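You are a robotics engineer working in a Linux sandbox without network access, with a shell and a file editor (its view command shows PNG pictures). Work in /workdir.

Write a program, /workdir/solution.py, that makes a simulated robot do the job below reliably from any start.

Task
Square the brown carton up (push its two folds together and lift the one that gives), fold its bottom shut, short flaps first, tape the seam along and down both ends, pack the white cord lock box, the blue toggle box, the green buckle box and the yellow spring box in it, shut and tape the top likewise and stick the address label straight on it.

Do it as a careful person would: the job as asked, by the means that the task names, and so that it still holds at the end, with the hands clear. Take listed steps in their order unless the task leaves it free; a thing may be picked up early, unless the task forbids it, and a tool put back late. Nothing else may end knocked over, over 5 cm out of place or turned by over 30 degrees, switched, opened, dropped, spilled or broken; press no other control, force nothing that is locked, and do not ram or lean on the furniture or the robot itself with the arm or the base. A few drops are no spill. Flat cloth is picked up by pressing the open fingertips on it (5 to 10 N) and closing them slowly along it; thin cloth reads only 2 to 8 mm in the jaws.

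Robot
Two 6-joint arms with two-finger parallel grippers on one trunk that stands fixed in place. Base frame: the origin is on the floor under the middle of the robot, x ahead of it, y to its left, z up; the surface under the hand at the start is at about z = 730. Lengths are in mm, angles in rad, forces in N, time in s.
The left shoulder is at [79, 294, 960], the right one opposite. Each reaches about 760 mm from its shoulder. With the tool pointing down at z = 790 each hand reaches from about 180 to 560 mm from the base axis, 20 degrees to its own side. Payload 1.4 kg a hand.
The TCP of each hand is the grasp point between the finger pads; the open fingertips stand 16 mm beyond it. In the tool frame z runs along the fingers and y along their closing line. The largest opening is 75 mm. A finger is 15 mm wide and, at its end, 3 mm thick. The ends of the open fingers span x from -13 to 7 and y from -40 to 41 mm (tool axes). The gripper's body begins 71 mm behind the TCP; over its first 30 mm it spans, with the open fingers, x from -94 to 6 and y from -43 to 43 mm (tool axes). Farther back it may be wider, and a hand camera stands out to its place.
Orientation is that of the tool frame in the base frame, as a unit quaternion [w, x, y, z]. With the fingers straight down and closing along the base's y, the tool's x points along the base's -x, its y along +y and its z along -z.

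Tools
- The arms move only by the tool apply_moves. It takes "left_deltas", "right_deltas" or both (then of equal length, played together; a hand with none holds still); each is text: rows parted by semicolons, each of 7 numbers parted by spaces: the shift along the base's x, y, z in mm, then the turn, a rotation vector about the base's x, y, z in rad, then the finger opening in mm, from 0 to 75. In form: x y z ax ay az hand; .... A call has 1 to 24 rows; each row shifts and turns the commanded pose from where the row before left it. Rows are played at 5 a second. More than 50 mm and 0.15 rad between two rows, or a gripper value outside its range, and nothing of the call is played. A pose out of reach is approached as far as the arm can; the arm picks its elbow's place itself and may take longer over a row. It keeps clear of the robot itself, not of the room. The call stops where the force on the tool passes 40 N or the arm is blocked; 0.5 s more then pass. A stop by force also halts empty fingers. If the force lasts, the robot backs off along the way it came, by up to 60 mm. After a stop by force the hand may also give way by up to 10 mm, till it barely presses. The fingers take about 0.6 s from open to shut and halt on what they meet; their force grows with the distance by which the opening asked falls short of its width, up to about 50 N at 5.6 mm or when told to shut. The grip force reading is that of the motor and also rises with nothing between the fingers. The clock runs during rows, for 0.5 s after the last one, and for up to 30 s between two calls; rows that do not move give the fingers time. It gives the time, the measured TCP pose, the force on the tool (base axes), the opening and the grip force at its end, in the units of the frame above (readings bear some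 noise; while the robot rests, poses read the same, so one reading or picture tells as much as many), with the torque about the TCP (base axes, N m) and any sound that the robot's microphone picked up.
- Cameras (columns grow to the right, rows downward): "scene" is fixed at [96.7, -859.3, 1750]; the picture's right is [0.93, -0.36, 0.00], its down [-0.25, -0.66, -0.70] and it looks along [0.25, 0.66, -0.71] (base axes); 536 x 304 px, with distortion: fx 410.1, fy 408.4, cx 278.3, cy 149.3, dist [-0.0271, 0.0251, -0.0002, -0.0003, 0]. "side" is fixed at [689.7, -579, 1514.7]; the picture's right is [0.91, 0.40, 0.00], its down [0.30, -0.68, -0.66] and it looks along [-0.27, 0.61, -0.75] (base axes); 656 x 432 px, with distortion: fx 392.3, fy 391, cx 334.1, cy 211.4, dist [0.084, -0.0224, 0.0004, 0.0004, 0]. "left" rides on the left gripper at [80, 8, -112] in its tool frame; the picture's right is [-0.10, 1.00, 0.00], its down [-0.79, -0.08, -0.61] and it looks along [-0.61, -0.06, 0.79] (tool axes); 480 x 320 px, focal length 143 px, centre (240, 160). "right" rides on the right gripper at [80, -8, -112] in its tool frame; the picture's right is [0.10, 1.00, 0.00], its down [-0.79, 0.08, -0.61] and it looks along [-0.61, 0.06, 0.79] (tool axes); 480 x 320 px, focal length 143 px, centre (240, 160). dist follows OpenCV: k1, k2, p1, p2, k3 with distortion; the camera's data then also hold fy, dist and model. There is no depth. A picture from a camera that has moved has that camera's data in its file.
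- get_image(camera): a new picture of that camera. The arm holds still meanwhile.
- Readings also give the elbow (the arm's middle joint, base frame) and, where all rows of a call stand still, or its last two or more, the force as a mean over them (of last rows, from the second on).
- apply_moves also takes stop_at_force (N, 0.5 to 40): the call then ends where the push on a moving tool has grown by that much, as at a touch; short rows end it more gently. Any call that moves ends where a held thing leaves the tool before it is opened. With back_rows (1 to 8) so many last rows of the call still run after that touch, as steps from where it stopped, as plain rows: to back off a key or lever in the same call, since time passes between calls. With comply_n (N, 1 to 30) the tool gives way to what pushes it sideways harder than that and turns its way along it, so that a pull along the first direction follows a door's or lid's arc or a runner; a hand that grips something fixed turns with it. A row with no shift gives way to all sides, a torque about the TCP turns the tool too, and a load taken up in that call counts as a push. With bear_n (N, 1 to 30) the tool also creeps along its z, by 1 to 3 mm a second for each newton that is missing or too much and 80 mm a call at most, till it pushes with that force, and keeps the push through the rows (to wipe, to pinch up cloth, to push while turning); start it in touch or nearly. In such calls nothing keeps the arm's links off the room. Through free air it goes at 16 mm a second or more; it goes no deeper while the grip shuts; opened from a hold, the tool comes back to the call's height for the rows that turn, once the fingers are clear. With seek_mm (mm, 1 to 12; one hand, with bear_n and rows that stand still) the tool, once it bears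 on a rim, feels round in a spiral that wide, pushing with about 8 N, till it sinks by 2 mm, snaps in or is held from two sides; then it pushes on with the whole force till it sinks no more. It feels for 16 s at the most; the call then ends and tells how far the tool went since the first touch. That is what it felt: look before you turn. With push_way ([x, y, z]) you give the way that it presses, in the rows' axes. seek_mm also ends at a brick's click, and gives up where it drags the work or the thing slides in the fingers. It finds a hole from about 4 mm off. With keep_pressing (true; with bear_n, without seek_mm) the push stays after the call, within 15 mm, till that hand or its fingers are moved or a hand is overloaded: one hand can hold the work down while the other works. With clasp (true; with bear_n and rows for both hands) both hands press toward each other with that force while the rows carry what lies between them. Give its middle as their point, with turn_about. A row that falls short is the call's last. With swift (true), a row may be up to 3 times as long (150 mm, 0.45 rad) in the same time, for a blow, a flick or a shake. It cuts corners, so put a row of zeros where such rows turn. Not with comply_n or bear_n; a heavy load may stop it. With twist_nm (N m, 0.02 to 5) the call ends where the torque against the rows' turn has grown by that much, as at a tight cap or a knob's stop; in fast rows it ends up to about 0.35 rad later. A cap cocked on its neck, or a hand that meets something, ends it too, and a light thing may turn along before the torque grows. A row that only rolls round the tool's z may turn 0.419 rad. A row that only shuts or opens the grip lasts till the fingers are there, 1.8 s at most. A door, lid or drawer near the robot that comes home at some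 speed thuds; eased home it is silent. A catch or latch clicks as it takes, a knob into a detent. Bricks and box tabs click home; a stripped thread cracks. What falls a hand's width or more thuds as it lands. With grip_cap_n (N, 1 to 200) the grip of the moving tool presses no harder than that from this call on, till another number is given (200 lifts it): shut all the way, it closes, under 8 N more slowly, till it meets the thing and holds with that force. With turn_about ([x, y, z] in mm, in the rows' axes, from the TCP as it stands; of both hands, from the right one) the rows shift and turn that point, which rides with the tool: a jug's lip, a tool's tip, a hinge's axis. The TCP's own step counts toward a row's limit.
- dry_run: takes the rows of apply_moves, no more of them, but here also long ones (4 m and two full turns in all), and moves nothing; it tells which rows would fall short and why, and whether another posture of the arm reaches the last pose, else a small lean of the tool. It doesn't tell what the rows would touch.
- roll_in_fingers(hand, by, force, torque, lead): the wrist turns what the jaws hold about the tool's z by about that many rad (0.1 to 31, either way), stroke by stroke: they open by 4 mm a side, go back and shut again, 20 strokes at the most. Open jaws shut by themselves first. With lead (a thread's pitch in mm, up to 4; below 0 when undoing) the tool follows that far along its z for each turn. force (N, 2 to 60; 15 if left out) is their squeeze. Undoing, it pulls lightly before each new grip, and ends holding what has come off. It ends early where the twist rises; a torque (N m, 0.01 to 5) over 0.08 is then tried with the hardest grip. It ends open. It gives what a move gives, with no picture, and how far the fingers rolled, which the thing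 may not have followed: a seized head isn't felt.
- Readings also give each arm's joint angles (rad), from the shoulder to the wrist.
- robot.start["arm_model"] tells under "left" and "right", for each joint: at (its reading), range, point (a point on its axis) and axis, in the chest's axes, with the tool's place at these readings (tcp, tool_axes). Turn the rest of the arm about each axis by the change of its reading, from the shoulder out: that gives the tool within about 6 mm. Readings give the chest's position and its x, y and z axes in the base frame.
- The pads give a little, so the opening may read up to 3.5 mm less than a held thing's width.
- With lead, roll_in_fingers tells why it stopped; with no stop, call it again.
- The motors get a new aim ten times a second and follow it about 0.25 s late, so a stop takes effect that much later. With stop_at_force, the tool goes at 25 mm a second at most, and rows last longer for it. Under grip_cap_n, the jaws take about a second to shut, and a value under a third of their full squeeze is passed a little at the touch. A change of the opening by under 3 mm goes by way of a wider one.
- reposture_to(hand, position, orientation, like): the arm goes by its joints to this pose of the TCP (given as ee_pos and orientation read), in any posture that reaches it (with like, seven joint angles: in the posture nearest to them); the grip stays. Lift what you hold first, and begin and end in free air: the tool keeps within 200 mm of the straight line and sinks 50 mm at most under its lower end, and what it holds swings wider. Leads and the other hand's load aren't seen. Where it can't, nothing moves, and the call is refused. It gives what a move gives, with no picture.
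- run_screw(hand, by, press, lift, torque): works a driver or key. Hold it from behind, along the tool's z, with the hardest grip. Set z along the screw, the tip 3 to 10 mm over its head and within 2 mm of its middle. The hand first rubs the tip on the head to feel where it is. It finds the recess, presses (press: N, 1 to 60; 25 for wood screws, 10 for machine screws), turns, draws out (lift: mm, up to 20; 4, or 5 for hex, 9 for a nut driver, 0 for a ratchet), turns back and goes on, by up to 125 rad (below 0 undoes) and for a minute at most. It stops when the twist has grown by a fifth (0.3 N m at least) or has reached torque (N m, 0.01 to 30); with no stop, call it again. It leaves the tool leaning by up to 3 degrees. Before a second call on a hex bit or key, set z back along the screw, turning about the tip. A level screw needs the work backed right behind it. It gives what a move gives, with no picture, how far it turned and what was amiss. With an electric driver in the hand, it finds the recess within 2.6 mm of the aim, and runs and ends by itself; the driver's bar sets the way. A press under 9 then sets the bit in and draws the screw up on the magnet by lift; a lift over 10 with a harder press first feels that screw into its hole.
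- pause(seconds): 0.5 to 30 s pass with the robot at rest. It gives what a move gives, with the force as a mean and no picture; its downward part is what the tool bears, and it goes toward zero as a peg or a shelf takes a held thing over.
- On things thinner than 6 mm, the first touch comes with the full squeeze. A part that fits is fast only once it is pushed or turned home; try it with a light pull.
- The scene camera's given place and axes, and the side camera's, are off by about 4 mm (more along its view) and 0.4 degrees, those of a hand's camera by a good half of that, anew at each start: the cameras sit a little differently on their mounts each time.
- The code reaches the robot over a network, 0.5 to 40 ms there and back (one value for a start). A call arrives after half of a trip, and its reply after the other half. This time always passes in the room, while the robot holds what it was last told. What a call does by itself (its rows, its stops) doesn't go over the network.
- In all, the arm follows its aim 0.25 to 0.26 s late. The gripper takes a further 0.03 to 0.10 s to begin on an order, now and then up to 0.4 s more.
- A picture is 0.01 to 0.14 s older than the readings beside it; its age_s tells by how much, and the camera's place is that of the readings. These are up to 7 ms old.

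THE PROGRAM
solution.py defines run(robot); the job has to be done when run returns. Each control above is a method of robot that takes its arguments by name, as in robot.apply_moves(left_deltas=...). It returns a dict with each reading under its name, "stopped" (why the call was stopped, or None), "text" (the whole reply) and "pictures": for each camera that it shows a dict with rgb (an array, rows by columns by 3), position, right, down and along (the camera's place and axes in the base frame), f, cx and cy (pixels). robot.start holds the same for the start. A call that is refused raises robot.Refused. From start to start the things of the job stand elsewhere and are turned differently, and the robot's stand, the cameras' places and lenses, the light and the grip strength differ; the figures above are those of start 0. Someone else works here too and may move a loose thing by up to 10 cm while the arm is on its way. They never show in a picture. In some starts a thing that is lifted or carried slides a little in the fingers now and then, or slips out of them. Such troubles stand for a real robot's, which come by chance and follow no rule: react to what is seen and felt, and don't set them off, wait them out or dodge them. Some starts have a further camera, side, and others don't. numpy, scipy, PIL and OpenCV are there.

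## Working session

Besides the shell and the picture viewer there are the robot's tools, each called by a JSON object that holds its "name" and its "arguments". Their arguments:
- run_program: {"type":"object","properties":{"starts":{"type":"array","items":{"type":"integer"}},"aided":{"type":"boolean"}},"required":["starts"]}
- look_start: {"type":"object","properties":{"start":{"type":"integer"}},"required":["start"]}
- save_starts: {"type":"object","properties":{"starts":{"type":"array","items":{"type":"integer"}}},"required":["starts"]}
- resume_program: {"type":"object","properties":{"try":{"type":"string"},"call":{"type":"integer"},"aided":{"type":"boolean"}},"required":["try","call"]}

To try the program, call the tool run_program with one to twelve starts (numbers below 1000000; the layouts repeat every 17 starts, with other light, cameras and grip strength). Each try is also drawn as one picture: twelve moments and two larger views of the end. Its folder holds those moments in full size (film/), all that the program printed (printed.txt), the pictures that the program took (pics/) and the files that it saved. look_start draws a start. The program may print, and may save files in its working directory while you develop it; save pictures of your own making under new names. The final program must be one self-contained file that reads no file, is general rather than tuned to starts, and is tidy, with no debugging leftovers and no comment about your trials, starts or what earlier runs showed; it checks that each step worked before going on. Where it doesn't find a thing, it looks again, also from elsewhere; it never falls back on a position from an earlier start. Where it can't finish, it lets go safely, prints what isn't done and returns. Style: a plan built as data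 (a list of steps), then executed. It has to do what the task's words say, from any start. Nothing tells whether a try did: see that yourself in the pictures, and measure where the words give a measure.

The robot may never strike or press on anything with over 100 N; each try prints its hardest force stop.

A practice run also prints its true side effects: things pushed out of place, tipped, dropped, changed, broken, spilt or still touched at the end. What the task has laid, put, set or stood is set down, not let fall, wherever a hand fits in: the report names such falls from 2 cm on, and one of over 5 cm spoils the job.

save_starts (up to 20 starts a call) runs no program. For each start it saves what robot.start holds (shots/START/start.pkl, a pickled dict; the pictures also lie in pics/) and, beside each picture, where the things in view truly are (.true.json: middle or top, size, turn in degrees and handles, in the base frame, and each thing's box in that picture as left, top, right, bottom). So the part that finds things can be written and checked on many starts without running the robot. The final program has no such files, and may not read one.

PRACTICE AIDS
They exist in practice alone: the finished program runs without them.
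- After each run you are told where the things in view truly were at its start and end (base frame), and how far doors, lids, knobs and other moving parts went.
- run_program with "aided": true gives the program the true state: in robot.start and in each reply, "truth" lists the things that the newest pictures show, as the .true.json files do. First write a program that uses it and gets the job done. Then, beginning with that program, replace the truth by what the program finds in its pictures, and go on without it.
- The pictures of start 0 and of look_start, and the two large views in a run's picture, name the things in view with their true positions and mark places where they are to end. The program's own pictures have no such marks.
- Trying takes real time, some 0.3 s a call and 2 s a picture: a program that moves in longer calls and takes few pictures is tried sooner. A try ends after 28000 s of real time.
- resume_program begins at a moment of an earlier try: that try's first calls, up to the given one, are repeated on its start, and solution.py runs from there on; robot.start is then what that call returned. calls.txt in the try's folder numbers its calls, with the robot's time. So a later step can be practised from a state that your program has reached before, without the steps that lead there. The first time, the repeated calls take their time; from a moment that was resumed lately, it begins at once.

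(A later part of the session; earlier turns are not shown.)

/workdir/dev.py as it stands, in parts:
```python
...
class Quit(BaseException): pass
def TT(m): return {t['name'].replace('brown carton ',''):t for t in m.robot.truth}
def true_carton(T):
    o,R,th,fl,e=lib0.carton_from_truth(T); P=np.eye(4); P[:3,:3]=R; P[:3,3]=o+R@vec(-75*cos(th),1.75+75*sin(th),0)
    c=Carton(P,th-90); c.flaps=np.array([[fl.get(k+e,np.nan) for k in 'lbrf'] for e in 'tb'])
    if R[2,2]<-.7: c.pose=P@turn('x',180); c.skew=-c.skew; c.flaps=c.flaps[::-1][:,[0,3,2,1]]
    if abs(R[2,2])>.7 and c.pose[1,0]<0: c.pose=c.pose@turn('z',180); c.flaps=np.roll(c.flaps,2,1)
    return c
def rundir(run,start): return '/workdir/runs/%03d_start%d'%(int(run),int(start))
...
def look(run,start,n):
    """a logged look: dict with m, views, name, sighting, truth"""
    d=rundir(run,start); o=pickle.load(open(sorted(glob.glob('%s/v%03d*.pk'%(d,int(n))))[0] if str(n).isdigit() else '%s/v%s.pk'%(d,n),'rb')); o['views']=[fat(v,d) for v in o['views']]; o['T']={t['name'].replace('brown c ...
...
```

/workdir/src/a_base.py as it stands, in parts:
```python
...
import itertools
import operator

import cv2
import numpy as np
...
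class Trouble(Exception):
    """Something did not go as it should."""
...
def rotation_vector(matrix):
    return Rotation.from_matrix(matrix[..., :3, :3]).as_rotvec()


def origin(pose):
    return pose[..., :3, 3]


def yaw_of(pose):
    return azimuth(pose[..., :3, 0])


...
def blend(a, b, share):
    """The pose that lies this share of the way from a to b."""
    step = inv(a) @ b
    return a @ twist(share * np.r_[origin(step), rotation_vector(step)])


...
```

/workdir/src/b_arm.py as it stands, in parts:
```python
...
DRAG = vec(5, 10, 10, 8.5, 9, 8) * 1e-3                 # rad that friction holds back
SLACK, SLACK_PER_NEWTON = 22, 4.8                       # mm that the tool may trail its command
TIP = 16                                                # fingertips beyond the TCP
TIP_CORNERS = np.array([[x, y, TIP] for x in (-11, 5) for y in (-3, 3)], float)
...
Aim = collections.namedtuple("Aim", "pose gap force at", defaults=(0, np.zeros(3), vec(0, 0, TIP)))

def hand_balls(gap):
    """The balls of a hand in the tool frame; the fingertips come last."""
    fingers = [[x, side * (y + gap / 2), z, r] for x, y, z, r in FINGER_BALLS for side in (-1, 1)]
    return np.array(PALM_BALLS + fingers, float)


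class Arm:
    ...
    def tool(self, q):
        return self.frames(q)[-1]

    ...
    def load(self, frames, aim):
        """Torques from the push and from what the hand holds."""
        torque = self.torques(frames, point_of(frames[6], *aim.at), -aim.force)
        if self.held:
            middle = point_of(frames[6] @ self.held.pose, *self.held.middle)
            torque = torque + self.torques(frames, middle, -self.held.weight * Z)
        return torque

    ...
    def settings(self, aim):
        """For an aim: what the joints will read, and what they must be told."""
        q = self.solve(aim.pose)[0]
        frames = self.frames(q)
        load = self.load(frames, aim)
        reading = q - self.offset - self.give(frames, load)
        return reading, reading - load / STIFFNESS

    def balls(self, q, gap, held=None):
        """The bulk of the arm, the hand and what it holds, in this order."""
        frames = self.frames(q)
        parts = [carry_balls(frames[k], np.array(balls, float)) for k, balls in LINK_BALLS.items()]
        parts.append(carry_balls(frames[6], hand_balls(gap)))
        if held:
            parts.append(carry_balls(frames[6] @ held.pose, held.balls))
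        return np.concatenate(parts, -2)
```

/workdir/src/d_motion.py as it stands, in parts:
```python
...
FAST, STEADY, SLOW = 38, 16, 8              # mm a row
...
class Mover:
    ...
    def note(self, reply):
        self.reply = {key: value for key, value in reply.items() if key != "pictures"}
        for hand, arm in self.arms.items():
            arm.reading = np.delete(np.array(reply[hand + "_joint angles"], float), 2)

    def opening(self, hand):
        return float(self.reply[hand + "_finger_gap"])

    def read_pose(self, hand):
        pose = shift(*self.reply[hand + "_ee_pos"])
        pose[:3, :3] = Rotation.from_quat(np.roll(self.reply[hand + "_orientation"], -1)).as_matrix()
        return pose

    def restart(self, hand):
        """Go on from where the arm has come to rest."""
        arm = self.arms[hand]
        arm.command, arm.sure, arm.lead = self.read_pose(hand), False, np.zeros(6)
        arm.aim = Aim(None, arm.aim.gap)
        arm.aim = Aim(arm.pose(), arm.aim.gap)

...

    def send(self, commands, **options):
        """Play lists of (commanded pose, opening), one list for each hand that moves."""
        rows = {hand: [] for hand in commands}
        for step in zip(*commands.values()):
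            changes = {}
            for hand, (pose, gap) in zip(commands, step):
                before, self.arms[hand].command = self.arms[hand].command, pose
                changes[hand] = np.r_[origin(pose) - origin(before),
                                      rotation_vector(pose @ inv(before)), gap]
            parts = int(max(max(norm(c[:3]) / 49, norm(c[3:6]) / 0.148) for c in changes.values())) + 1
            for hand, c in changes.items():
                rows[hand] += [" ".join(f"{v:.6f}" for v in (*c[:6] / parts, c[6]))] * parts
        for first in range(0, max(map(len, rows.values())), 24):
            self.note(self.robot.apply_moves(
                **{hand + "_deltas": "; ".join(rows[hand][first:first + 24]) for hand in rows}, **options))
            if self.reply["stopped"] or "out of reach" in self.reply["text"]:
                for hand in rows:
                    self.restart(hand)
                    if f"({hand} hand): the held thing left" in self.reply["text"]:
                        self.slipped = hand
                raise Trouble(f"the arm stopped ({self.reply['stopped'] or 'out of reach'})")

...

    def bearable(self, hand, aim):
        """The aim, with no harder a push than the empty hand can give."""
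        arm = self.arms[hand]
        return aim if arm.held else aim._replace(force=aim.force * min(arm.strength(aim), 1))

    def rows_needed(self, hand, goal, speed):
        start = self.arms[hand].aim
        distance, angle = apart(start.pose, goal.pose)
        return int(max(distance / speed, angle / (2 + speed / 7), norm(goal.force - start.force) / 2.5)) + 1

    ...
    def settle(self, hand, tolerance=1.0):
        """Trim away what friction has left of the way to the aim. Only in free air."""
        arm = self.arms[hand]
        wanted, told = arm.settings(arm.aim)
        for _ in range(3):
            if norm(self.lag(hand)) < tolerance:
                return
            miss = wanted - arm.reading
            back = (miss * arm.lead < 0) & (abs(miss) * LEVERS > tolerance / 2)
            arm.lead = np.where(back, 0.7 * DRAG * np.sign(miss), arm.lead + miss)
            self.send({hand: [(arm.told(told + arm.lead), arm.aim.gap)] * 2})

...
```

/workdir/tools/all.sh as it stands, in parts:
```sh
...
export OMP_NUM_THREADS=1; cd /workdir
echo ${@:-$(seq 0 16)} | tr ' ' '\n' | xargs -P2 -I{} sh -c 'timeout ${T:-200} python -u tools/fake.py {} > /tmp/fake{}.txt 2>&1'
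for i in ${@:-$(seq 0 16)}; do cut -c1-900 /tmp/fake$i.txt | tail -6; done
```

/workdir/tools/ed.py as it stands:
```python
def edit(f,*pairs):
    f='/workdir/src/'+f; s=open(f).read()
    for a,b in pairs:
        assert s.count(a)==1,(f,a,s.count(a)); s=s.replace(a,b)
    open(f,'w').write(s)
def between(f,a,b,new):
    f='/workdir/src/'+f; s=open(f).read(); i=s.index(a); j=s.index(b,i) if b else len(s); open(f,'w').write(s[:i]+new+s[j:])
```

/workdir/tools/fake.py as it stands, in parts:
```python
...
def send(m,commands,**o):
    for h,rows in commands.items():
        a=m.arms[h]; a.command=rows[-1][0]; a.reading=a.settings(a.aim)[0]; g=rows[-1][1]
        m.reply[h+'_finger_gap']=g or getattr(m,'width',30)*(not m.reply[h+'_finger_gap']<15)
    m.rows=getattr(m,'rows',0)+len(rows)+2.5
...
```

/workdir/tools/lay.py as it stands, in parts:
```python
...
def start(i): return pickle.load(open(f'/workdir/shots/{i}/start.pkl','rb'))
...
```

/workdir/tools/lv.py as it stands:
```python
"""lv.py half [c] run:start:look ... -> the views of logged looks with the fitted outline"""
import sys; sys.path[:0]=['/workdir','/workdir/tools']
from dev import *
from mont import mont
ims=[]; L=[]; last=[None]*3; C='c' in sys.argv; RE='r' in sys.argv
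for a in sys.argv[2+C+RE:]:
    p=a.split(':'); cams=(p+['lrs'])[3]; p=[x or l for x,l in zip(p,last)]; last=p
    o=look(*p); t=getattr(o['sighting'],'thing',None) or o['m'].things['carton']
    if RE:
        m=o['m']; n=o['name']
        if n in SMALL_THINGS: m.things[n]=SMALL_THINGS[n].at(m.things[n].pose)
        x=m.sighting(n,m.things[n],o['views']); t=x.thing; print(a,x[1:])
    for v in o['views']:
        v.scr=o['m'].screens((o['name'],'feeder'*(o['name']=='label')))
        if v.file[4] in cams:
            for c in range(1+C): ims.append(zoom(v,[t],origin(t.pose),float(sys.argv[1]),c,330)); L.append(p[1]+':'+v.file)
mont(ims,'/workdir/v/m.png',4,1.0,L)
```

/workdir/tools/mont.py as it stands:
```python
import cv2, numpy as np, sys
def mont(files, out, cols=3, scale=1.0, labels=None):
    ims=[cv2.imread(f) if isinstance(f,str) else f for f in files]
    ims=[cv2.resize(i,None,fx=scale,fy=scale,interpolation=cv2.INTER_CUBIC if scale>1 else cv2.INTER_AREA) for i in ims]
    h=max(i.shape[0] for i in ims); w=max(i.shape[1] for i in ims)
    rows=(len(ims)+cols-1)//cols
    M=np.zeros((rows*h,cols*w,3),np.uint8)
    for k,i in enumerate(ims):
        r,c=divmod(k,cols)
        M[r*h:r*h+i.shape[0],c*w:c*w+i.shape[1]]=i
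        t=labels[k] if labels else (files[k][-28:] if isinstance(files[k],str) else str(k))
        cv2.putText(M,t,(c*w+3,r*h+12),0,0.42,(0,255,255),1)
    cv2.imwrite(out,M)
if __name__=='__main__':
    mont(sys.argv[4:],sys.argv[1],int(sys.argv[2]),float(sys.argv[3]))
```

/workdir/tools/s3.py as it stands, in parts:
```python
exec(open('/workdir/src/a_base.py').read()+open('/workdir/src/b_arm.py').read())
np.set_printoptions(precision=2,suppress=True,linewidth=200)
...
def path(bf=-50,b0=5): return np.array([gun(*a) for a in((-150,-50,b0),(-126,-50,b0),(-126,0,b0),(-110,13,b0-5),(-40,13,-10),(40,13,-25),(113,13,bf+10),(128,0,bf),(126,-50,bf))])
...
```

View /workdir/v/m1.png

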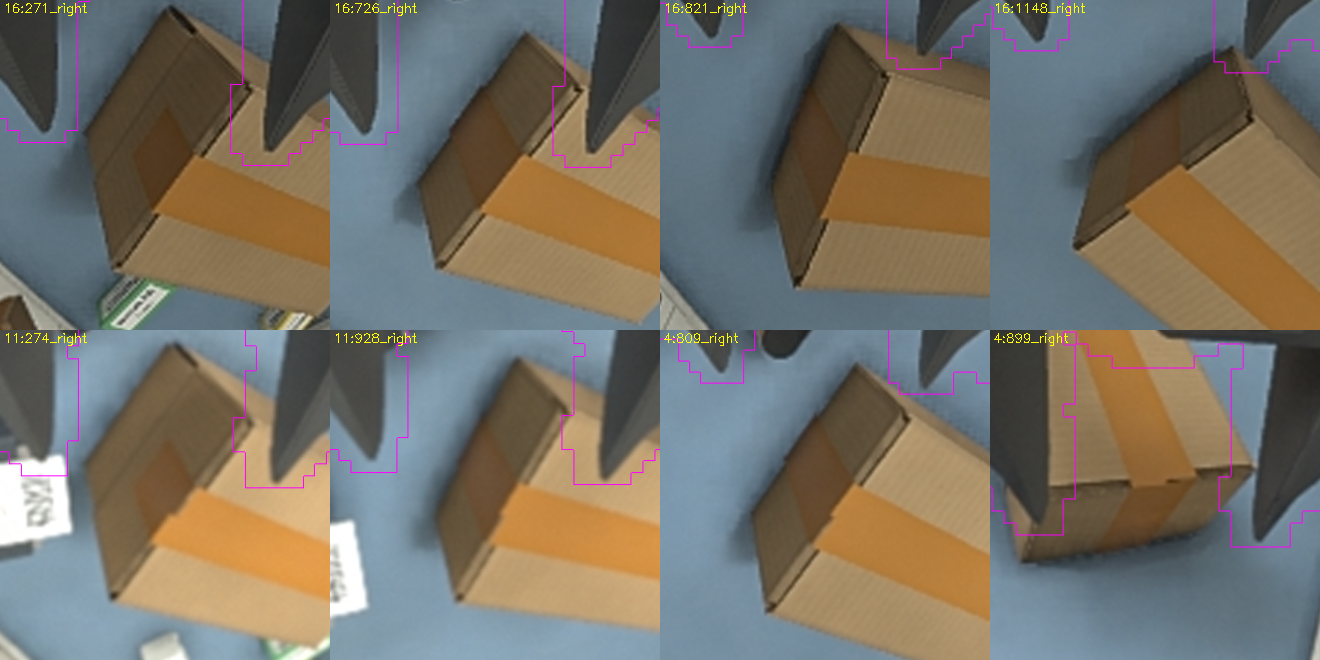

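View /workdir/v/m.png

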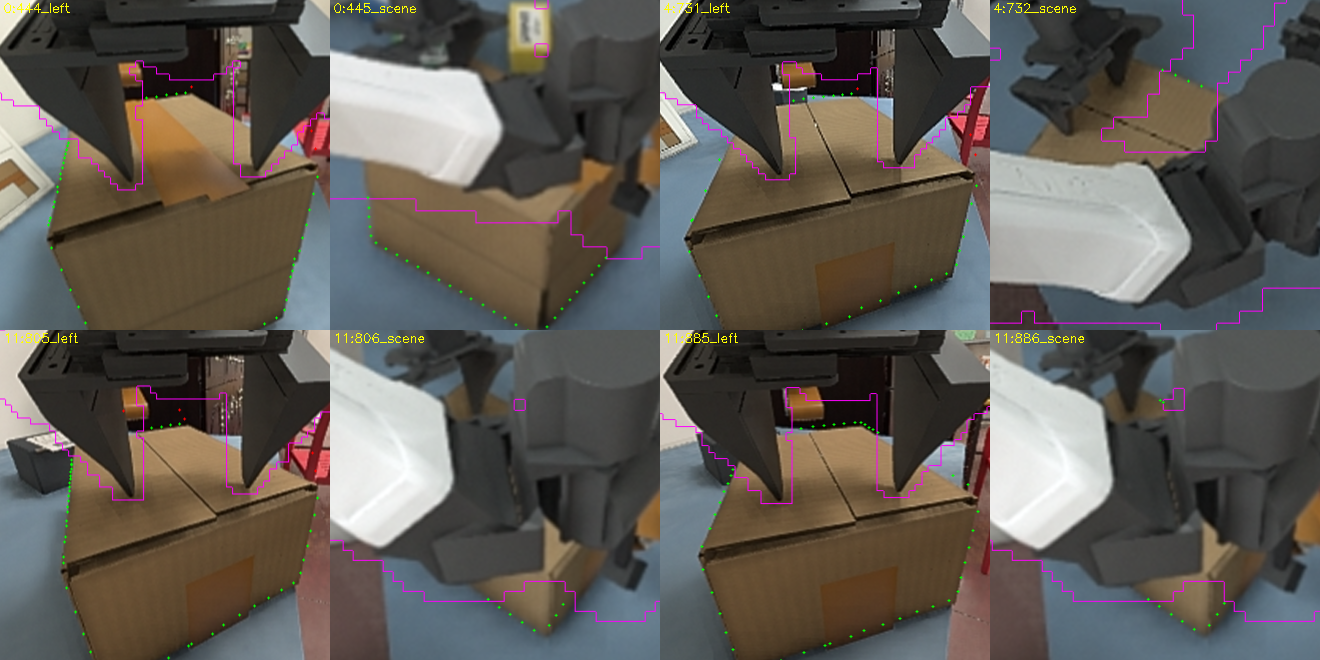

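```bash
cd /workdir; tools/lg 79 4 . 900 960 | grep -vE "^ *File|^    |Traceback|confirm gun" | cut -c1-175; echo; tools/lg 79 6 . 862 896 | grep -vE "^ *File|^    |Traceback|confirm gun"| cut -c1-175; grep -h "out of reach, appr" runs/079_start{4,6,13,16}/log.txt | cut -c1-260; python - <<'E'
import sys; sys.path[:0]=['/workdir','/workdir/tools']
from dev import *
for s in (4,6):
    f=sorted(glob.glob('runs/079_start%d/v*.pk'%s),key=os.path.getmtime)[-1]; o=pickle.load(open(f,'rb')); print(f,[t['name'] for t in o['truth'] if 'brown' not in t['name']],[(t['centre'],t['yaw'],t['tilt']) for t in o['truth'] if t['name']=='address label'])
E
```

```text
#900 tape [4 5 6 6 6 6 6 6 6 6]
== 24 stick the address label on #900 1538s real 2328 cpu 117
#900 see carton 117/6 d1.0 lrs 478,-50/138 sk-1 [90 90 90 90] err [5 0 0] 0.0 sk-2 fl[90 90 100 90]
#900 see gun 136/25 d1.0 lrs 384,-378/72 err [3 -2 0] -0.0
#900 TROUBLE stick the address label on: no place to work on the carton
#909 see carton 162/9 d0.9 lrs 477,-50/138 sk-2 [90 90 90 90] err [4 0 0] 0.1 sk-2 fl[90 90 100 90]
#909 see gun 157/24 d0.7 lrs 385,-378/72 err [4 -2 0] 0.1
#909 clasp 450,0/130 [22, 30]
#916 confirm carton 111/18 d0.9 lrs 478,-49/139 sk-1 [90 90 90 90] err [5 2 0] 0.4 sk-2 fl[90 90 100 90]
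#923 see carton 122/22 d0.9 lrs 450,1/131 sk-2 [90 90 90 90] err [4 2 0] 0.3 sk-2 fl[90 90 100 90]
#923 see label 42/0 d1.9 lrs 651,-359/0 err [8 -2 0] 0.3
#930 confirm label 80/0 d1.7 lrs 649,-359/1 err [6 -2 0] 0.6
#942 confirm carton 149/8 d0.8 lrs 449,-0/130 sk-2 [90 90 90 90] err [3 0 0] -0.2 sk-2 fl[90 90 100 90]
#949 laid label 13/10 d2.9 lrs 428,-16/-48 err [4 3 -11] -0.7 tilt 13
 !! 955 right hand out of reach, approached as far as the arm can: row 1 (row 1: the arm would meet the other arm; short by 9.0 mm and 0.0 rad)
 !! 955 stop right trail 47mm 1deg F[0 -2 0] push [0 0 0]
#955 TROUBLE stick the address label on: the arm stopped (out of reach)
 !! 958 right hand out of reach, approached as far as the arm can: row 3 (row 3: the arm would meet the other arm; short by 5.0 mm and 0.0 rad)
 !! 958 stop left trail 34mm 2deg F[1 -1 -1] push [0 0 0]
 !! 958 stop right trail 39mm 2deg F[2 0 0] push [0 0 0]

#862 tape [5 5 5 5 5 5 5 4 4 5]
== 24 stick the address label on #862 1448s real 2270 cpu 87
#862 see carton 161/7 d0.9 lrs 472,-5/133 sk-1 [90 90 90 90] err [5 -2 0] 0.1 sk-1 fl[90 90 99 90]
#862 see label 74/0 d1.1 lrs 626,-277/-13 err [4 -2 0] 0.5
#868 confirm label 55/0 d1.8 lrs 628,-277/-13 err [6 -2 0] 1.1
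#881 confirm carton 163/6 d0.8 lrs 471,-5/133 sk-2 [90 90 90 90] err [4 -1 0] -0.2 sk-1 fl[90 90 99 90]
#888 laid label 6/1 d5.2 lrs 445,-26/-44 err [-1 -2 -11] -1.3 tilt 13
 !! 894 right hand out of reach, approached as far as the arm can: row 3 (row 3: the arm would meet the other arm; short by 4.0 mm and 0.0 rad)
 !! 894 stop right trail 19mm 1deg F[0 -3 0] push [0 0 0]
#894 TROUBLE stick the address label on: the arm stopped (out of reach)
  !! 955 right hand out of reach, approached as far as the arm can: row 1 (row 1: the arm would meet the other arm; short by 9.0 mm and 0.0 rad)
  !! 958 right hand out of reach, approached as far as the arm can: row 3 (row 3: the arm would meet the other arm; short by 5.0 mm and 0.0 rad)
  !! 894 right hand out of reach, approached as far as the arm can: row 3 (row 3: the arm would meet the other arm; short by 4.0 mm and 0.0 rad)
  !! 897 right hand out of reach, approached as far as the arm can: row 3 (row 3: the arm would meet the other arm; short by 6.0 mm and 0.0 rad)
  !! 40 right hand out of reach, approached as far as the arm can: row 7 (row 7: the arm would meet the other arm; short by 19.0 mm and 0.122 rad)
  !! 43 right hand out of reach, approached as far as the arm can: row 1 (row 1: the arm would meet the other arm; short by 5.0 mm and 0.0 rad)
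  !! 538 left hand out of reach, approached as far as the arm can: row 3 (row 3: the arm would meet the robot's body; short by 10.0 mm and 0.017 rad)
  !! 1069 left hand out of reach, approached as far as the arm can: row 19 (row 19: the arm would meet the robot's body; short by 13.0 mm and 0.035 rad)
runs/079_start4/v986gunc.pk ['address label', 'red tape gun'] [([421.0, -16.0, 826.0], -140.0, 0)]
runs/079_start6/v934gunc.pk ['address label', 'red tape gun', 'label feeder'] [([442.0, -23.0, 826.0], -136.0, 0)]
```

```bash
cd /workdir; tools/lh 79 8 130 205 "opening|see gun|confirm gun"; echo; tools/lh 79 14 105 260 "opening|see gun|confirm (gun|blue|yellow|green|white)" | head -40
```

```text
#133 see white 40/9 lrs 501,423/1 err [5 5 0] 0.2
#133 see yellow 59/17 lrs 580,96/102 err [8 1 0] -0.9
#133 drag yellow spring box 561,224/102 [13]
#138 confirm yellow 62/6 lrs 580,96/103 err [8 1 0] -0.5
#146 see yellow 57/5 lrs 564,223/102 err [8 3 0] -0.7
#151 confirm yellow 66/5 lrs 563,219/103 err [7 -1 0] -0.2
#158 put yellow 530,195/75
#167 see yellow 58/0 lrs 530,194/75 err [6 0 0] 0.1
#167 clasp 370,80/85 [25, 9]
#175 cc 95/55 lrs 394,12/75 sk2 lies err [5 -1 0] 0.0 sk-1
#182 sc 17/123 lrs 367,85/83 sk1 [0 0 0 13] err [17 2 -15] -6.2 sk7 TILT
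#187 sc 33/155 slrs 371,91/82 sk1 [0 1 -15 -1] err [22 8 -15] -6.9 sk7 TILT
#192 sc 78/236 slrs 366,89/87 sk1 [-3 -12 -7 -5] err [16 6 -15] -2.4 sk7 TILT
#197 sc 70/257 slrs 383,94/86 sk-3 [-3 -21 -21 1] err [10 11 -15] -14.8 sk7 TILT
#202 sc 82/216 slrs 388,94/91 sk1 [-6 -33 -16 5] err [15 10 -15] -9.6 sk7 TILT
#202 TROUBLE stand the carton bottom up: the carton is not to be seen

#107 sc 184/3 lrs 457,30/94 sk1 lies err [4 2 0] 0.6 sk0
== 3 stand the carton bottom up #107 200s
#107 clasp 460,-55/85 [22, 30]
#114 cc 183/3 lrs 457,30/94 sk0 [0 -3 -1 2] lies err [4 3 0] -0.0 sk0
#121 sc 109/6 lrs 460,-53/85 sk1 err [5 3 0] -0.6 sk2
== 4 fold the short bottom flaps #121 236s
#121 clasp 460,80/85 [30, 30]
#128 cc 171/4 lrs 461,-54/85 sk2 err [6 3 0] -0.0 sk2
#135 sc 164/4 lrs 462,80/87 sk6 err [5 3 0] 0.1 sk7
#135 clasp 490,-55/85 [30, 30]
#141 cc 146/2 lrs 461,80/87 sk7 [-1 0 -4 0] err [5 3 0] 0.0 sk7
#148 sc 139/2 lrs 451,-45/100 sk25 [-3 0 0 0] err [5 1 0] 0.1 sk26
#148 clasp 490,-100/100 [30, 30]
#154 cc 164/0 lrs 451,-45/100 sk26 [-3 -1 -1 -1] err [5 2 0] -0.1 sk26
#161 sc 143/1 lrs 485,-99/111 sk27 err [6 3 0] 0.3 sk26
#161 clasp 460,-10/94 [30, 30]
#167 cc 139/0 lrs 485,-99/111 sk26 err [5 3 0] 0.0 sk26
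#170 TROUBLE fold the short bottom flaps: the carton does not get to its place
#179 sc 210/8 lrs 459,-6/105 sk26 err [6 2 0] 0.5 sk26
#179 clasp 460,-10/90 [30, 30]
#185 cc 106/0 lrs 457,-5/104 sk26 err [4 3 0] -0.1 sk26
#192 sc 98/7 lrs 438,4/104 sk26 [-1 -2 -3 -1] err [4 3 0] 0.3 sk26
#192 clasp 490,-10/90 [30, 30]
#198 cc 135/17 lrs 438,3/104 sk25 [-3 1 -1 -1] err [5 2 0] 0.2 sk26
#205 sc 135/7 lrs 480,-8/102 sk26 err [4 3 0] 0.0 sk27
#205 clasp 460,-10/89 [30, 30]
#211 cc 116/1 lrs 480,-8/102 sk26 err [4 2 0] -0.3 sk27
#218 sc 117/5 lrs 461,-6/102 sk26 err [4 3 0] -0.0 sk26
#218 clasp 460,-10/89 [30, 29]
#224 cc 144/12 lrs 461,-7/102 sk25 err [4 2 0] 0.0 sk26
#227 TROUBLE fold the short bottom flaps: the carton does not get to its place
#236 sc 204/7 lrs 457,-8/103 sk26 [-1 -1 3 1] err [6 3 0] 0.6 sk26
#236 clasp 460,-10/89 [30, 30]
#242 cc 127/1 lrs 456,-8/102 sk25 err [5 3 0] -0.3 sk26
#249 sc 145/5 lrs 456,-5/103 sk27 [-1 -3 -2 -1] err [5 3 0] 0.2 sk27
#249 clasp 460,-10/89 [30, 30]
#255 cc 127/1 lrs 456,-5/102 sk27 err [5 3 0] -0.1 sk27
```

```bash
cd /workdir; OMP_NUM_THREADS=1 python tools/lv.py 260 79:14:128:s 79:14:141:lrs 79:14:148:s 79:8:175:s 79:8:182:ls; tools/lh 79 8 41 133 "opening|see gun|confirm gun|hooked|left off|over " | cut -c1-100 | tail -22
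```

```text
#43 confirm blue 4/0 s 380,367/5 err [5 4 0] -0.6
#43 confirm green 0/0 s 489,295/71 err [6 3 0] 0.1
#43 confirm yellow 37/9 ls 575,96/106 err [7 3 0] 0.3
#43 drag carton 360,-90/80 [30, 30]
#50 cc 137/1 lrs 377,-34/98 sk-88 lies err [5 1 0] -0.0 sk-88
#58 sc 154/7 lrs 360,-98/74 sk-88 lies err [4 0 0] 0.0 sk-88
#64 cc 137/2 lrs 362,-98/74 sk-88 lies err [6 0 0] -0.4 sk-88
#88 sc 113/4 lrs 367,-83/74 sk-65 lies err [5 0 0] -0.3 sk-64
== 2 square the carton up #88 160s
#94 cc 145/9 lrs 365,-84/75 sk-65 lies err [4 -1 0] 0.2 sk-64
#112 sc 190/9 lrs 393,14/76 sk0 lies err [3 1 0] 0.5 sk-1
== 3 stand the carton bottom up #112 200s
#112 confirm white 27/2 lrs 354,261/-60 err [4 4 0] 0.5
#112 confirm blue 99/11 lrs 379,367/6 err [4 4 0] -0.2
#112 confirm green 63/7 lrs 488,295/70 err [5 3 0] -1.0
#112 confirm yellow 47/14 lrs 580,98/101 err [8 3 0] -2.0
#112 see white 27/2 lrs 354,261/-60 err [4 4 0] 0.5
#117 confirm white 25/3 lrs 355,260/-60 err [5 3 0] 0.1
#124 put white 500,420/0
#133 see white 40/9 lrs 501,423/1 err [5 5 0] 0.2
#133 see yellow 59/17 lrs 580,96/102 err [8 1 0] -0.9
#133 drag yellow spring box 561,224/102 [13]
```

View /workdir/v/m.png

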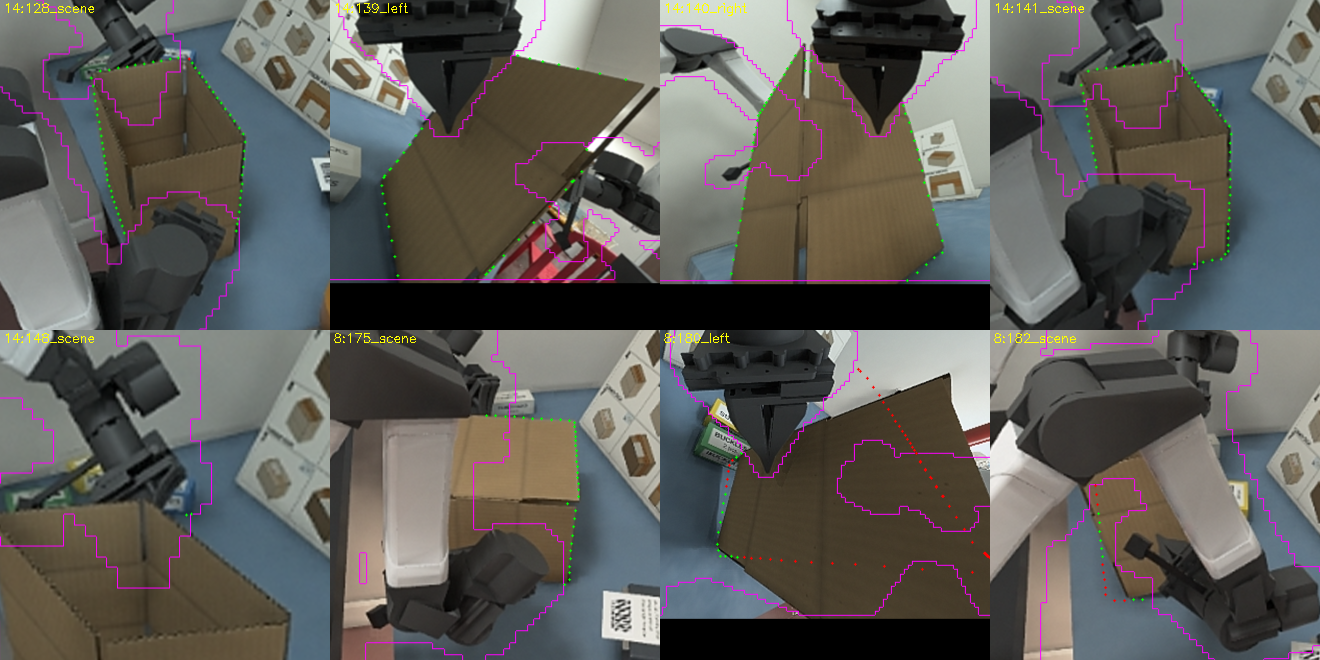

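```bash
cd /workdir; cat > tools/mv.py <<'E'
"""mv.py run start... : when loose things truly changed place"""
import sys,re; sys.path[:0]=['/workdir','/workdir/tools']
from dev import *
for s in sys.argv[2:]:
    last={}; out=[]
    for f in sorted(glob.glob(rundir(sys.argv[1],s)+'/v*.pk'),key=lambda f:int(re.findall(r'/v(\d+)',f)[0])):
        o=pickle.load(open(f,'rb')); m=o['m']
        for t in o['truth']:
            n=t['name']
            if 'brown' in n or 'address' in n: continue
            k={'red tape gun':'gun','label feeder':'feeder'}.get(n,n); b=m.things.get(k)
            if n in last and norm(np.subtract(t['centre'],last[n][0]))>12 and b and norm(origin(b.pose)[:2]-t['centre'][:2])>16 and norm(origin(b.pose)[:2]-last[n][0][:2])<40: out.append('%s #%d-%d %s>%s'%(k[:6],last[n][1],o['n'],np.int32(last[n][0][:2]),np.int32(t['centre'][:2])))
            last[n]=t['centre'],o['n']
    print(s,'; '.join(out))
E
OMP_NUM_THREADS=1 python tools/mv.py 79 0 4 6 7 8 10 11 13 14 16; OMP_NUM_THREADS=1 python tools/mv.py 78 0 1 3 5 7 9 10 12; for s in 0 4 6 7 10 11 13 16; do echo -n "$s: "; grep -E "clasp|see carton|^== (4|7|13|17|20) " runs/079_start$s/log.txt | grep -A1 -E "clasp|^==" | grep -v '^--' | sed -E 's/^== ([0-9]+).*/[\1]/; s/.*clasp ([^ ]+).*/\1/; s/.*see carton [^ ]+ [^ ]+ [^ ]+ ([^ ]+) .* (sk-?[0-9]+) fl.*/>\1\2/; s/.*see carton.*//' | awk '{if(prev!~/^\[/||$0!~/^>/)printf "%s%s",($0~/^>/?"":" "),$0; prev=$0}'; echo; done
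```

```text
0 
4 green  #475-493 [616 167]>[606 158]
6 
7 
8 green  #133-138 [483 292]>[466 200]
10 
11 
13 white  #422-439 [331 235]>[332 223]
14 
16 
0 
1 
3 
5 
7 
9 
10 
12 green  #334-341 [542  69]>[554  64]
0:  400,-10/115>401,-9/116sk3 [4] [7] 430,-60/124>431,-61/124sk3
4:  400,35/100>400,36/102sk3 [4] [7] 430,-60/124>434,-58/125sk3 460,0/45>465,1/47sk3 440,-45/-44>441,-50/137sk3 425,-20/90>425,-20/90sk3 425,-20/90>425,-19/90sk-3 405,15/100>404,16/101sk-3 [13] [17] [20] 430,-60/124>431,-61/124sk-2 460,-0/52>470,-2/56sk-2 470,-45/-52>478,-48/138sk-2 450,0/130>450,1/131sk-2
6:  400,35/100>400,35/101sk3 [4] [7] 430,-60/124>433,-59/124sk3 460,0/45>465,-3/49sk3 440,-45/-44>441,-48/137sk3 425,-20/90>424,-21/89sk3 425,-20/90>427,-21/90sk-3 405,60/100>403,59/100sk-3 [13] [17] [20] 430,-60/116>432,-63/115sk-1 460,0/52>466,-5/56sk-1 470,-0/-52>473,-4/133sk-1
7:  400,35/100>400,34/98sk-1 [4] [7] 430,-60/124>431,-61/124sk3 400,-15/124>399,-18/123sk3
10:  490,-100/85>491,-100/86sk2 [4] 460,-55/85>461,-56/87sk12 490,-100/70>491,-100/70sk3 [7] 490,-60/124>493,-58/125sk3 490,0/52>493,-0/53sk3 500,-45/-52>501,-50/130sk3 455,-20/90>455,-23/90sk3 515,-110/90>516,-111/90sk-3 465,-30/90>462,-32/90sk-3 [13] 465,105/100>466,104/102sk-3 465,15/100>464,15/101sk-3 465,105/90>464,105/90sk-3
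11:  400,35/100>398,36/97sk-3 [4] [7] 430,-60/124>432,-60/125sk2 460,-0/45>464,-0/48sk2 440,-45/-44>440,-44/136sk2 425,-20/90>423,-21/89sk2 425,-20/90>424,-19/90sk-2 405,60/100>406,61/99sk-2 [13] 405,60/120>408,61/120sk-2 [17] [20] 400,-60/132>401,-62/132sk-2
13:  370,35/100>368,37/98sk-1 [4] [7] 430,-60/124>435,-58/125sk3 460,0/45>462,1/48sk3 440,-45/-44>440,-47/137sk3 425,-20/90>423,-23/89sk3 425,-20/90>425,-23/89sk-3 435,60/100>429,57/97sk-3 [13] 405,15/110>404,12/109sk-3 435,105/100>437,103/99sk-3
16:  400,35/100>400,35/95sk-5 [4] [7] 430,-60/124>433,-59/125sk0 460,0/45>465,-1/48sk0 440,-45/-44>438,-44/136sk0 425,-20/90>426,-22/89sk0 425,-20/90>427,-20/89sk-0 405,60/100>405,58/100sk-0 [13] [17] [20] 430,-60/124>435,-58/124sk-0 460,-0/52>473,-3/58sk-0 470,-45/-52>479,-51/138sk-0 430,-15/132>427,-19/138sk-0
```

```bash
cd /workdir; for s in 4 6 10 11 13 16; do tools/lg 79 $s "held left|^#[0-9]+ [0-9]+s (in|packed) " | sed -E 's/ R\[.*//; s/ d[0-9.]+ [lrs]+ [^ ]+//; s/held left/\nH/; s/#[0-9]+ //' | tr '\n' ' ' | sed 's/ H/\nH/g'; echo; done | cut -c1-150; OMP_NUM_THREADS=1 python tools/lv.py 170 79:4:942 79:4:949 79:6:881:ls
```

```text
H 22/2 err [4 3 -1] -0.9 tilt 24 in L[-1 -4 2][-1 0 0] packed white 10/0 err [0 1 5] -3.2 tilt 6 
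H 21/2 err [0 4 2] 1.5 tilt 26 in L[-1 -3 3][1 0 -1] packed blue 28/7 err [-8 0 14] 0.1 tilt 1 
H 25/3 err [6 3 0] -0.5 tilt 27 in L[-2 -1 1][0 -1 0] packed yellow 34/6 err [0 -3 5] 2.2 tilt 4 
H 18/9 err [3 3 -1] 0.4 tilt 25 in L[-1 -1 3][0 0 0] packed green 32/15 err [-2 -3 7] 8.1 

H 13/9 err [10 -2 -12] -2.4 tilt 12 
H 16/10 err [6 -2 -1] 0.2 tilt 26 in L[-2 -4 4][0 1 0] packed white 9/0 err [0 -1 6] -5.1 tilt 5 
H 19/5 err [2 -1 5] 1.4 tilt 10 in L[-1 -4 4][-1 -1 -1] packed blue 37/0 err [-3 -2 14] 0.3 
H 12/11 err [6 -1 -2] -0.4 tilt 16 in L[-1 -3 3][0 1 0] packed green 29/0 err [-2 -4 7] -0.3 tilt 2 
H 19/6 err [2 -1 3] 1.3 tilt 25 in L[-4 -2 2][0 0 -1] packed yellow 21/0 err [-2 -1 7] -0.3 

H 23/9 err [9 -1 0] 0.8 tilt 26 in L[-2 0 2][-2 1 1] packed white 9/0 err [3 -3 9] -2.5 tilt 2 
H 17/7 err [6 0 1] 1.1 tilt 25 in L[-4 0 2][-1 -2 0] packed blue 35/8 err [-1 -2 14] -2.4 
H 23/13 err [8 -1 1] 1.4 tilt 28 in L[-1 0 -2][-2 2 -1] packed green 13/1 err [-2 0 9] -8.5 

H 16/1 err [5 -1 0] 0.3 tilt 11 in L[1 -1 3][0 0 0] packed white 15/1 err [0 -4 7] -0.9 tilt 3 
H 22/6 err [3 0 1] 2.1 tilt 12 in L[-3 -1 1][-1 0 1] packed blue 39/8 err [-3 -6 14] -1.7 
H 22/6 err [6 0 -3] -0.0 tilt 15 in L[0 0 1][0 0 -1] packed green 35/9 err [-2 -6 9] -1.5 
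H 19/5 err [6 0 0] 0.2 tilt 25 in L[-1 -1 1][0 -1 0] packed yellow 18/19 err [0 -9 7] 6.2 

H 37/1 err [-1 2 1] 1.2 tilt 16 in L[-1 -1 1][0 1 0] packed blue 40/2 err [-3 -4 5] -0.3 tilt 5 

H 16/9 err [1 2 1] 0.8 tilt 12 in L[0 -2 1][0 0 0] packed white 16/0 err [-1 -2 4] -0.1 tilt 6 
H 23/3 err [-2 3 5] 3.7 tilt 10 in L[-1 -2 1][0 0 1] packed blue 39/2 err [-6 1 14] -0.5 tilt 1 
H 25/14 err [2 2 -1] -0.5 tilt 15 in L[0 0 2][0 0 0] packed green 43/1 err [-2 -3 5] -0.4 tilt 4 
H 23/4 err [-2 3 4] 2.7 tilt 25 in L[0 -1 1][0 0 0] packed yellow 27/0 err [-5 1 7] 0.3 tilt 1 
```

View /workdir/v/m.png

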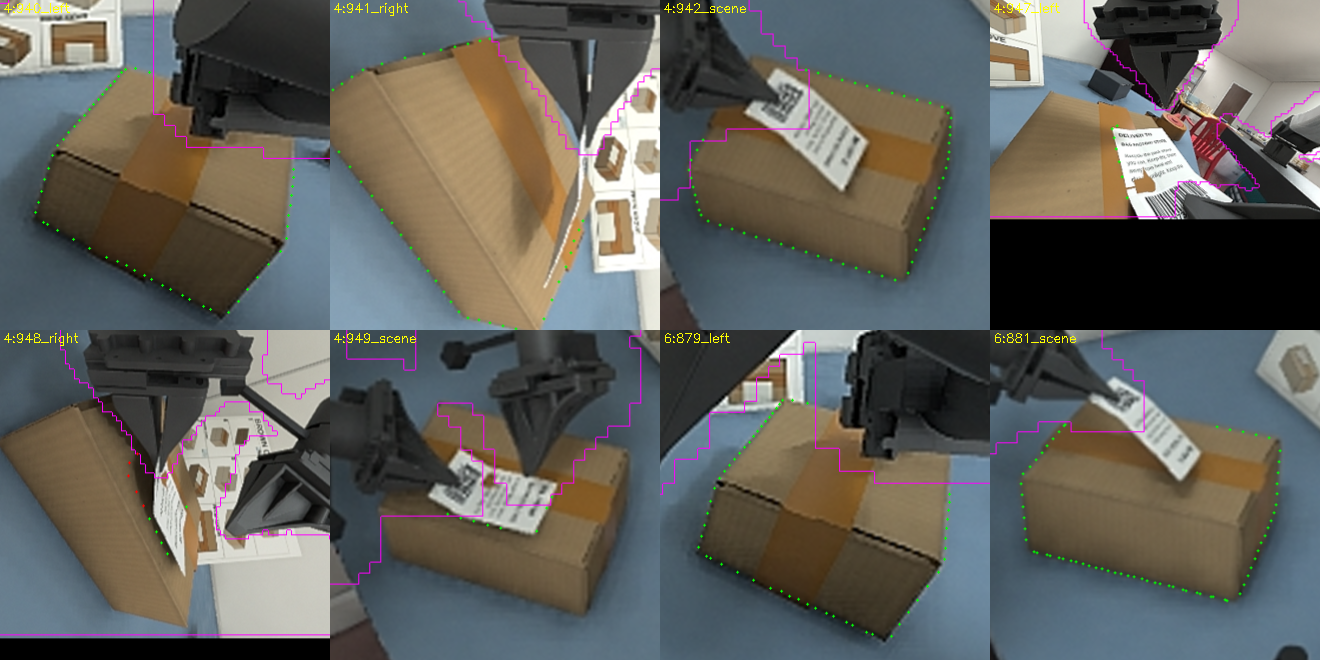

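```bash
cd /workdir; for d in runs/078_start* runs/079_start*; do grep -h "held thing left" $d/log.txt | grep '!!' | while read a n rest; do echo -n "${d#runs/} #$n $(echo $rest | cut -c9-32) | "; sed -n "$((n-5)),${n}p" $d/calls.txt | awk '{printf "%s%s ", $2, substr($4,1,1)}'; echo; done; done; python - <<'E'
import sys,re; sys.path[:0]=['/workdir','/workdir/tools']
from dev import *
for f in sorted(glob.glob('runs/07[89]_start*/v*righ.pk')):
    d,n=re.findall(r'(.*)/v(\d+)',f)[0]; F=sorted((int(re.findall(r'/v(\d+)',g)[0]),g) for g in glob.glob(d+'/v*carc.pk')); F=[g for k,g in F if k<=int(n)][-2:]
    O=[pickle.load(open(g,'rb')) for g in F]
    try: C=[true_carton({t['name'].replace('brown carton ',''):t for t in o['truth']}) for o in O]
    except Exception: continue
    if O[1]['n']-O[0]['n']>8: continue
    D=inv(C[0].pose)@C[1].pose; E=inv(O[0]['sighting'].thing.pose)@O[1]['sighting'].thing.pose
    print(d[6:8],d[14:],n,'true',origin(D)[:2].round(),round(yaw_of(D),1),'seen',origin(E)[:2].round(),round(yaw_of(E),1),end=' | ')
E
```

```text
078_start0 #71 in row 20 (left hand): t | 123.4a 124.4a 126.1a 127.9a 130.0a 135.6a 
078_start10 #418 in row 3 (right hand): t | 725.7a 727.4a 729.4a 731.5a 737.1a 738.2a 
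078_start7 #300 in row 8 (right hand): t | 531.4a 532.4a 534.1a 536.1a 538.2a 540.3a 
079_start0 #55 in row 10 (left hand): t | 106.9a 108.7a 111.4a 113.9a 117.6a 120.0a 
079_start10 #484 in row 11 (left hand): t | 907.9a 908.9a 910.6a 913.7a 915.7a 918.3a 
079_start10 #634 in row 18 (left hand): t | 1112.9g 1114.1a 1115.8a 1119.5a 1121.5a 1125.5a 
079_start13 #429 in row 6 (left hand): th | 807.5a 808.4a 809.4a 811.1a 813.9a 815.5a 
079_start16 #920 in row 8 (right hand): t | 1556.9a 1557.8a 1558.8a 1560.5a 1562.4a 1564.7a 
079_start4 #483 in row 1 (left hand): th | 823.6a 824.6a 826.1a 829.0a 830.9a 831.6a 
079_start7 #305 (right hand): the held t | 553.5a 555.5a 557.9a 563.8a 568.5a 569.4r 
78 0 306 true [0. 0.] 0.1 seen [ 0. -1.] -0.7 | 78 0 352 true [-0. -2.] -0.0 seen [ 2. -1.] -1.0 | 78 1 273 true [0. 0.] -0.0 seen [-4. -0.] 0.1 | 78 10 292 true [ 0. -0.] 0.1 seen [-0. -0.] -0.2 | 78 10 351 true [-0. -0.] 0.1 seen [-0. -0.] 1.1 | 78 12 279 true [0. 0.] 0.0 seen [3. 2.] -0.5 | 78 12 364 true [-2.  0.] 0.0 seen [-1.  1.] -0.1 | 78 12 414 true [0. 0.] -0.1 seen [-0.  1.] -0.3 | 78 3 273 true [ 0. -0.] 0.0 seen [2. 0.] 0.3 | 78 3 357 true [0. 0.] -0.0 seen [-0.  1.] 0.2 | 78 3 410 true [ 0. -0.] 0.1 seen [-0. -0.] 0.3 | 78 3 463 true [-0. -0.] -0.1 seen [-1. -0.] -0.7 | 78 5 257 true [0. 0.] -0.1 seen [-0. -0.] -0.4 | 78 5 352 true [0. 0.] -0.0 seen [ 0. -2.] 0.5 | 78 9 233 true [0. 0.] -0.0 seen [1. 0.] 0.1 | 78 9 319 true [0. 0.] -0.0 seen [ 1. -1.] -0.2 | 78 9 369 true [-0.  0.] 0.0 seen [ 0. -0.] 0.6 | 78 9 435 true [ 0. -3.] -0.0 seen [-2. -3.] -0.5 | 78 9 472 true [ 0. -4.] -0.1 seen [ 1. -4.] -0.4 | 78 9 509 true [ 0. -3.] 0.1 seen [-1. -3.] -0.0 | 78 9 839 true [ 0. -0.] -0.0 seen [-0. -0.] 0.5 | 78 9 939 true [-0. -0.] -0.0 seen [-1. -1.] 0.6 | 79 0 383 true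 [-0.  0.] -0.0 seen [3. 2.] 0.9 | 79 10 265 true [-0. -2.] -0.1 seen [5. 2.] 0.8 | 79 10 354 true [ 0. -1.] -0.0 seen [-1.  0.] 0.2 | 79 11 237 true [0. 0.] 0.0 seen [4. 1.] 1.8 | 79 11 326 true [-0.  0.] 0.0 seen [ 1. -1.] 0.7 | 79 11 887 true [ 0. -0.] 0.0 seen [6. 2.] 0.7 | 79 13 241 true [0. 0.] -0.0 seen [3. 0.] -1.3 | 79 13 325 true [-0.  0.] 0.1 seen [1. 0.] 0.1 | 79 16 1051 true [0. 0.] 0.0 seen [1. 1.] 0.6 | 79 16 1107 true [0. 0.] 0.0 seen [2. 1.] 0.4 | 79 16 236 true [ 0. -0.] -0.0 seen [2. 2.] 0.8 | 79 16 324 true [0. 0.] -0.0 seen [-1.  1.] 1.0 | 79 16 689 true [-0. -0.] -0.0 seen [5. 3.] 1.9 | 79 16 779 true [ 0. -0.] -0.0 seen [-0. -0.] 0.0 | 79 16 855 true [-0.  0.] 0.0 seen [-1.  1.] 0.5 | 79 16 977 true [-0.  0.] 0.1 seen [2. 1.] 1.0 | 79 4 237 true [0. 0.] 0.1 seen [3. 2.] 1.6 | 79 4 326 true [-0.  0.] -0.0 seen [-2. -0.] -0.1 | 79 4 772 true [ 0. -0.] 0.0 seen [ 5. -0.] 1.5 | 79 4 863 true [-0.  0.] -0.0 seen [-1. -2.] -0.3 | 79 6 271 true [0. 0.] -0.0 seen [2. 0.] -1.7 | 79 6 358 true [0. 0.] 0.0 seen [0. 0.] -0.0 | 79 6 735 true [-0. -0.] -0.0 seen [2. 1.] 0.3 | 79 6 825 true [-0.  0.] -0.0 seen [-1.  0.] -0.5 | 79 7 274 true [-0.  0.] 0.0 seen [ 3. -1.] -1.2 | 
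```

```bash
cd /workdir; rm -rf src_078; cp -r src src_079; cat tools/ed.py
python - <<'E'
import sys; sys.path.insert(0,'tools')
from ed import *
edit('src/b_arm.py',
("SLACK, SLACK_PER_NEWTON = 22, 4.8                       # mm that the tool may trail its command\n",
 "SLACK, SLACK_PER_NEWTON = 22, 4.8                       # mm that a pushing tool may trail its command\nSAG = 43                                                # and one that carries something\n"),
('''    def balls(self, q, gap, held=None):''','''    def order(self, aim):
        """What the robot is told for an aim."""
        reading, told = self.settings(aim)
        told = told + self.lead
        trail = norm(origin(self.tool(told) - self.tool(reading))) * (not aim.force.any())
        return Order(self.told(told), self.told(reading + (told - reading) * SAG / max(trail, SAG)), aim.gap)

    def balls(self, q, gap, held=None):'''),
('''

def hand_balls(gap):''','''
# A commanded pose, the one to rest on if the call ends there (friction holds the arm), and the opening.
Order = collections.namedtuple("Order", "pose rest gap")


def hand_balls(gap):'''))
between('src/d_motion.py','    def send(self','    def bearable(','''    def rows_to(self, orders):
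        """The rows that take the hands to their orders, each with one text for each hand."""
        changes = []
        for hand, order in orders.items():
            before, self.arms[hand].command = self.arms[hand].command, order.pose
            changes.append(np.r_[origin(order.pose - before), rotation_vector(order.pose @ inv(before)), order.gap])
        parts = int(max(max(norm(c[:3]) / 49, norm(c[3:6]) / 0.148) for c in changes)) + 1
        return [[" ".join(f"{v:.6f}" for v in (*c[:6] / parts, c[6])) for c in changes]] * parts

    def send(self, orders, **options):
        """Play lists of orders, one list for each hand that moves."""
        steps, rows = [dict(zip(orders, step)) for step in zip(*orders.values())], []
        for step in steps:
            rows += self.rows_to(step)
            if len(rows) > 20 or step is steps[-1]:
                if not all(np.allclose(order.pose, order.rest) for order in step.values()):
                    rows += self.rows_to({hand: order._replace(pose=order.rest) for hand, order in step.items()})
                self.play(dict(zip(orders, zip(*rows))), options)
                rows = []

    def play(self, rows, options):
        """One call. A hand that pushes on nothing may fall a little short."""
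        self.note(self.robot.apply_moves(**{hand + "_deltas": "; ".join(rows[hand]) for hand in rows}, **options))
        stopped, text = self.reply["stopped"], self.reply["text"]
        for hand in rows:
            arm = self.arms[hand]
            if f"({hand} hand): the held thing left" in text:
                self.slipped = hand
            if f"{hand} hand out of reach" in text:
                arm.command, arm.sure = self.read_pose(hand), False
                if arm.aim.force.any() or max(map(float, re.findall(r"short by ([\\d.]+)", text)), default=0) > 25:
                    stopped = stopped or "out of reach"
        if stopped:
            for hand in rows:
                self.restart(hand)
            raise Trouble(f"the arm stopped ({stopped})")

    def move(self, paths, speed=STEADY, dwell=0, **options):
        """Move the hands in step along straight lines through their lists of aims."""
        orders = {hand: [] for hand in paths}
        for k in range(max(map(len, paths.values()))):
            goals = {hand: self.bearable(hand, aims[min(k, len(aims) - 1)]) for hand, aims in paths.items()}
            rows = max(self.rows_needed(hand, goal, speed) for hand, goal in goals.items())
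            for hand, goal in goals.items():
                arm = self.arms[hand]
                start, before = arm.aim, arm.settings(arm.aim)[0]
                for share in np.arange(1, rows + 1) / rows:
                    aim = Aim(blend(start.pose, goal.pose, share), goal.gap,
                              (1 - share) * start.force + share * goal.force, goal.at if goal.force.any() else start.at)
                    reading = arm.settings(aim)[0]
                    arm.lead, before = np.clip(arm.lead + 2 * (reading - before), -DRAG, DRAG), reading
                    orders[hand].append(arm.order(aim))
                arm.aim = goal
        self.send({hand: rows + rows[-1:] * dwell for hand, rows in orders.items()}, **options)

''')
edit('src/d_motion.py',("        wanted, told = arm.settings(arm.aim)\n","        wanted = arm.settings(arm.aim)[0]\n"),
("self.send({hand: [(arm.told(told + arm.lead), arm.aim.gap)] * 2})","self.send({hand: [arm.order(arm.aim)] * 2})"))
edit('src/a_base.py',("import operator\n","import operator\nimport re\n"))
edit('tools/fake.py',("g=rows[-1][1]","g=rows[-1].gap"))
E
grep -rh "out of reach" runs/0[2-7]*/printed.txt runs/0*/log.txt 2>/dev/null | grep -v TROU | awk '{print length($0), $0}' | sort -rn | head -4 | cut -c1-420; grep -n "def bearable" -A3 src/d_motion.py
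```

```text
def edit(f,*pairs):
    f='/workdir/src/'+f; s=open(f).read()
    for a,b in pairs:
        assert s.count(a)==1,(f,a,s.count(a)); s=s.replace(a,b)
    open(f,'w').write(s)
def between(f,a,b,new):
    f='/workdir/src/'+f; s=open(f).read(); i=s.index(a); j=s.index(b,i) if b else len(s); open(f,'w').write(s[:i]+new+s[j:])
157   !! left hand out of reach, approached as far as the arm can: row 13 (row 13: the arm can't take that pose from this posture; short by 9.0 mm and 0.017 rad)
156   !! left hand out of reach, approached as far as the arm can: row 2 (row 2: the arm can't take that pose from this posture; short by 10.0 mm and 0.017 rad)
152   !! right hand out of reach, approached as far as the arm can: row 7 (row 7: joint 4 at its end (1 is at the shoulder); short by 14.0 mm and 0.087 rad)
152   !! right hand out of reach, approached as far as the arm can: row 5 (row 5: joint 4 at its end (1 is at the shoulder); short by 10.0 mm and 0.035 rad)
103:    def bearable(self, hand, aim):
104-        """The aim, with no harder a push than the empty hand can give."""
105-        arm = self.arms[hand]
106-        return aim if arm.held else aim._replace(force=aim.force * min(arm.strength(aim), 1))Traceback (most recent call last):
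  File "<stdin>", line 3, in <module>
  File "/workdir/tools/ed.py", line 2, in edit
    f='/workdir/src/'+f; s=open(f).read()
                           ~~~~^^^
FileNotFoundError: [Errno 2] No such file or directory: '/workdir/src/src/b_arm.py'
```

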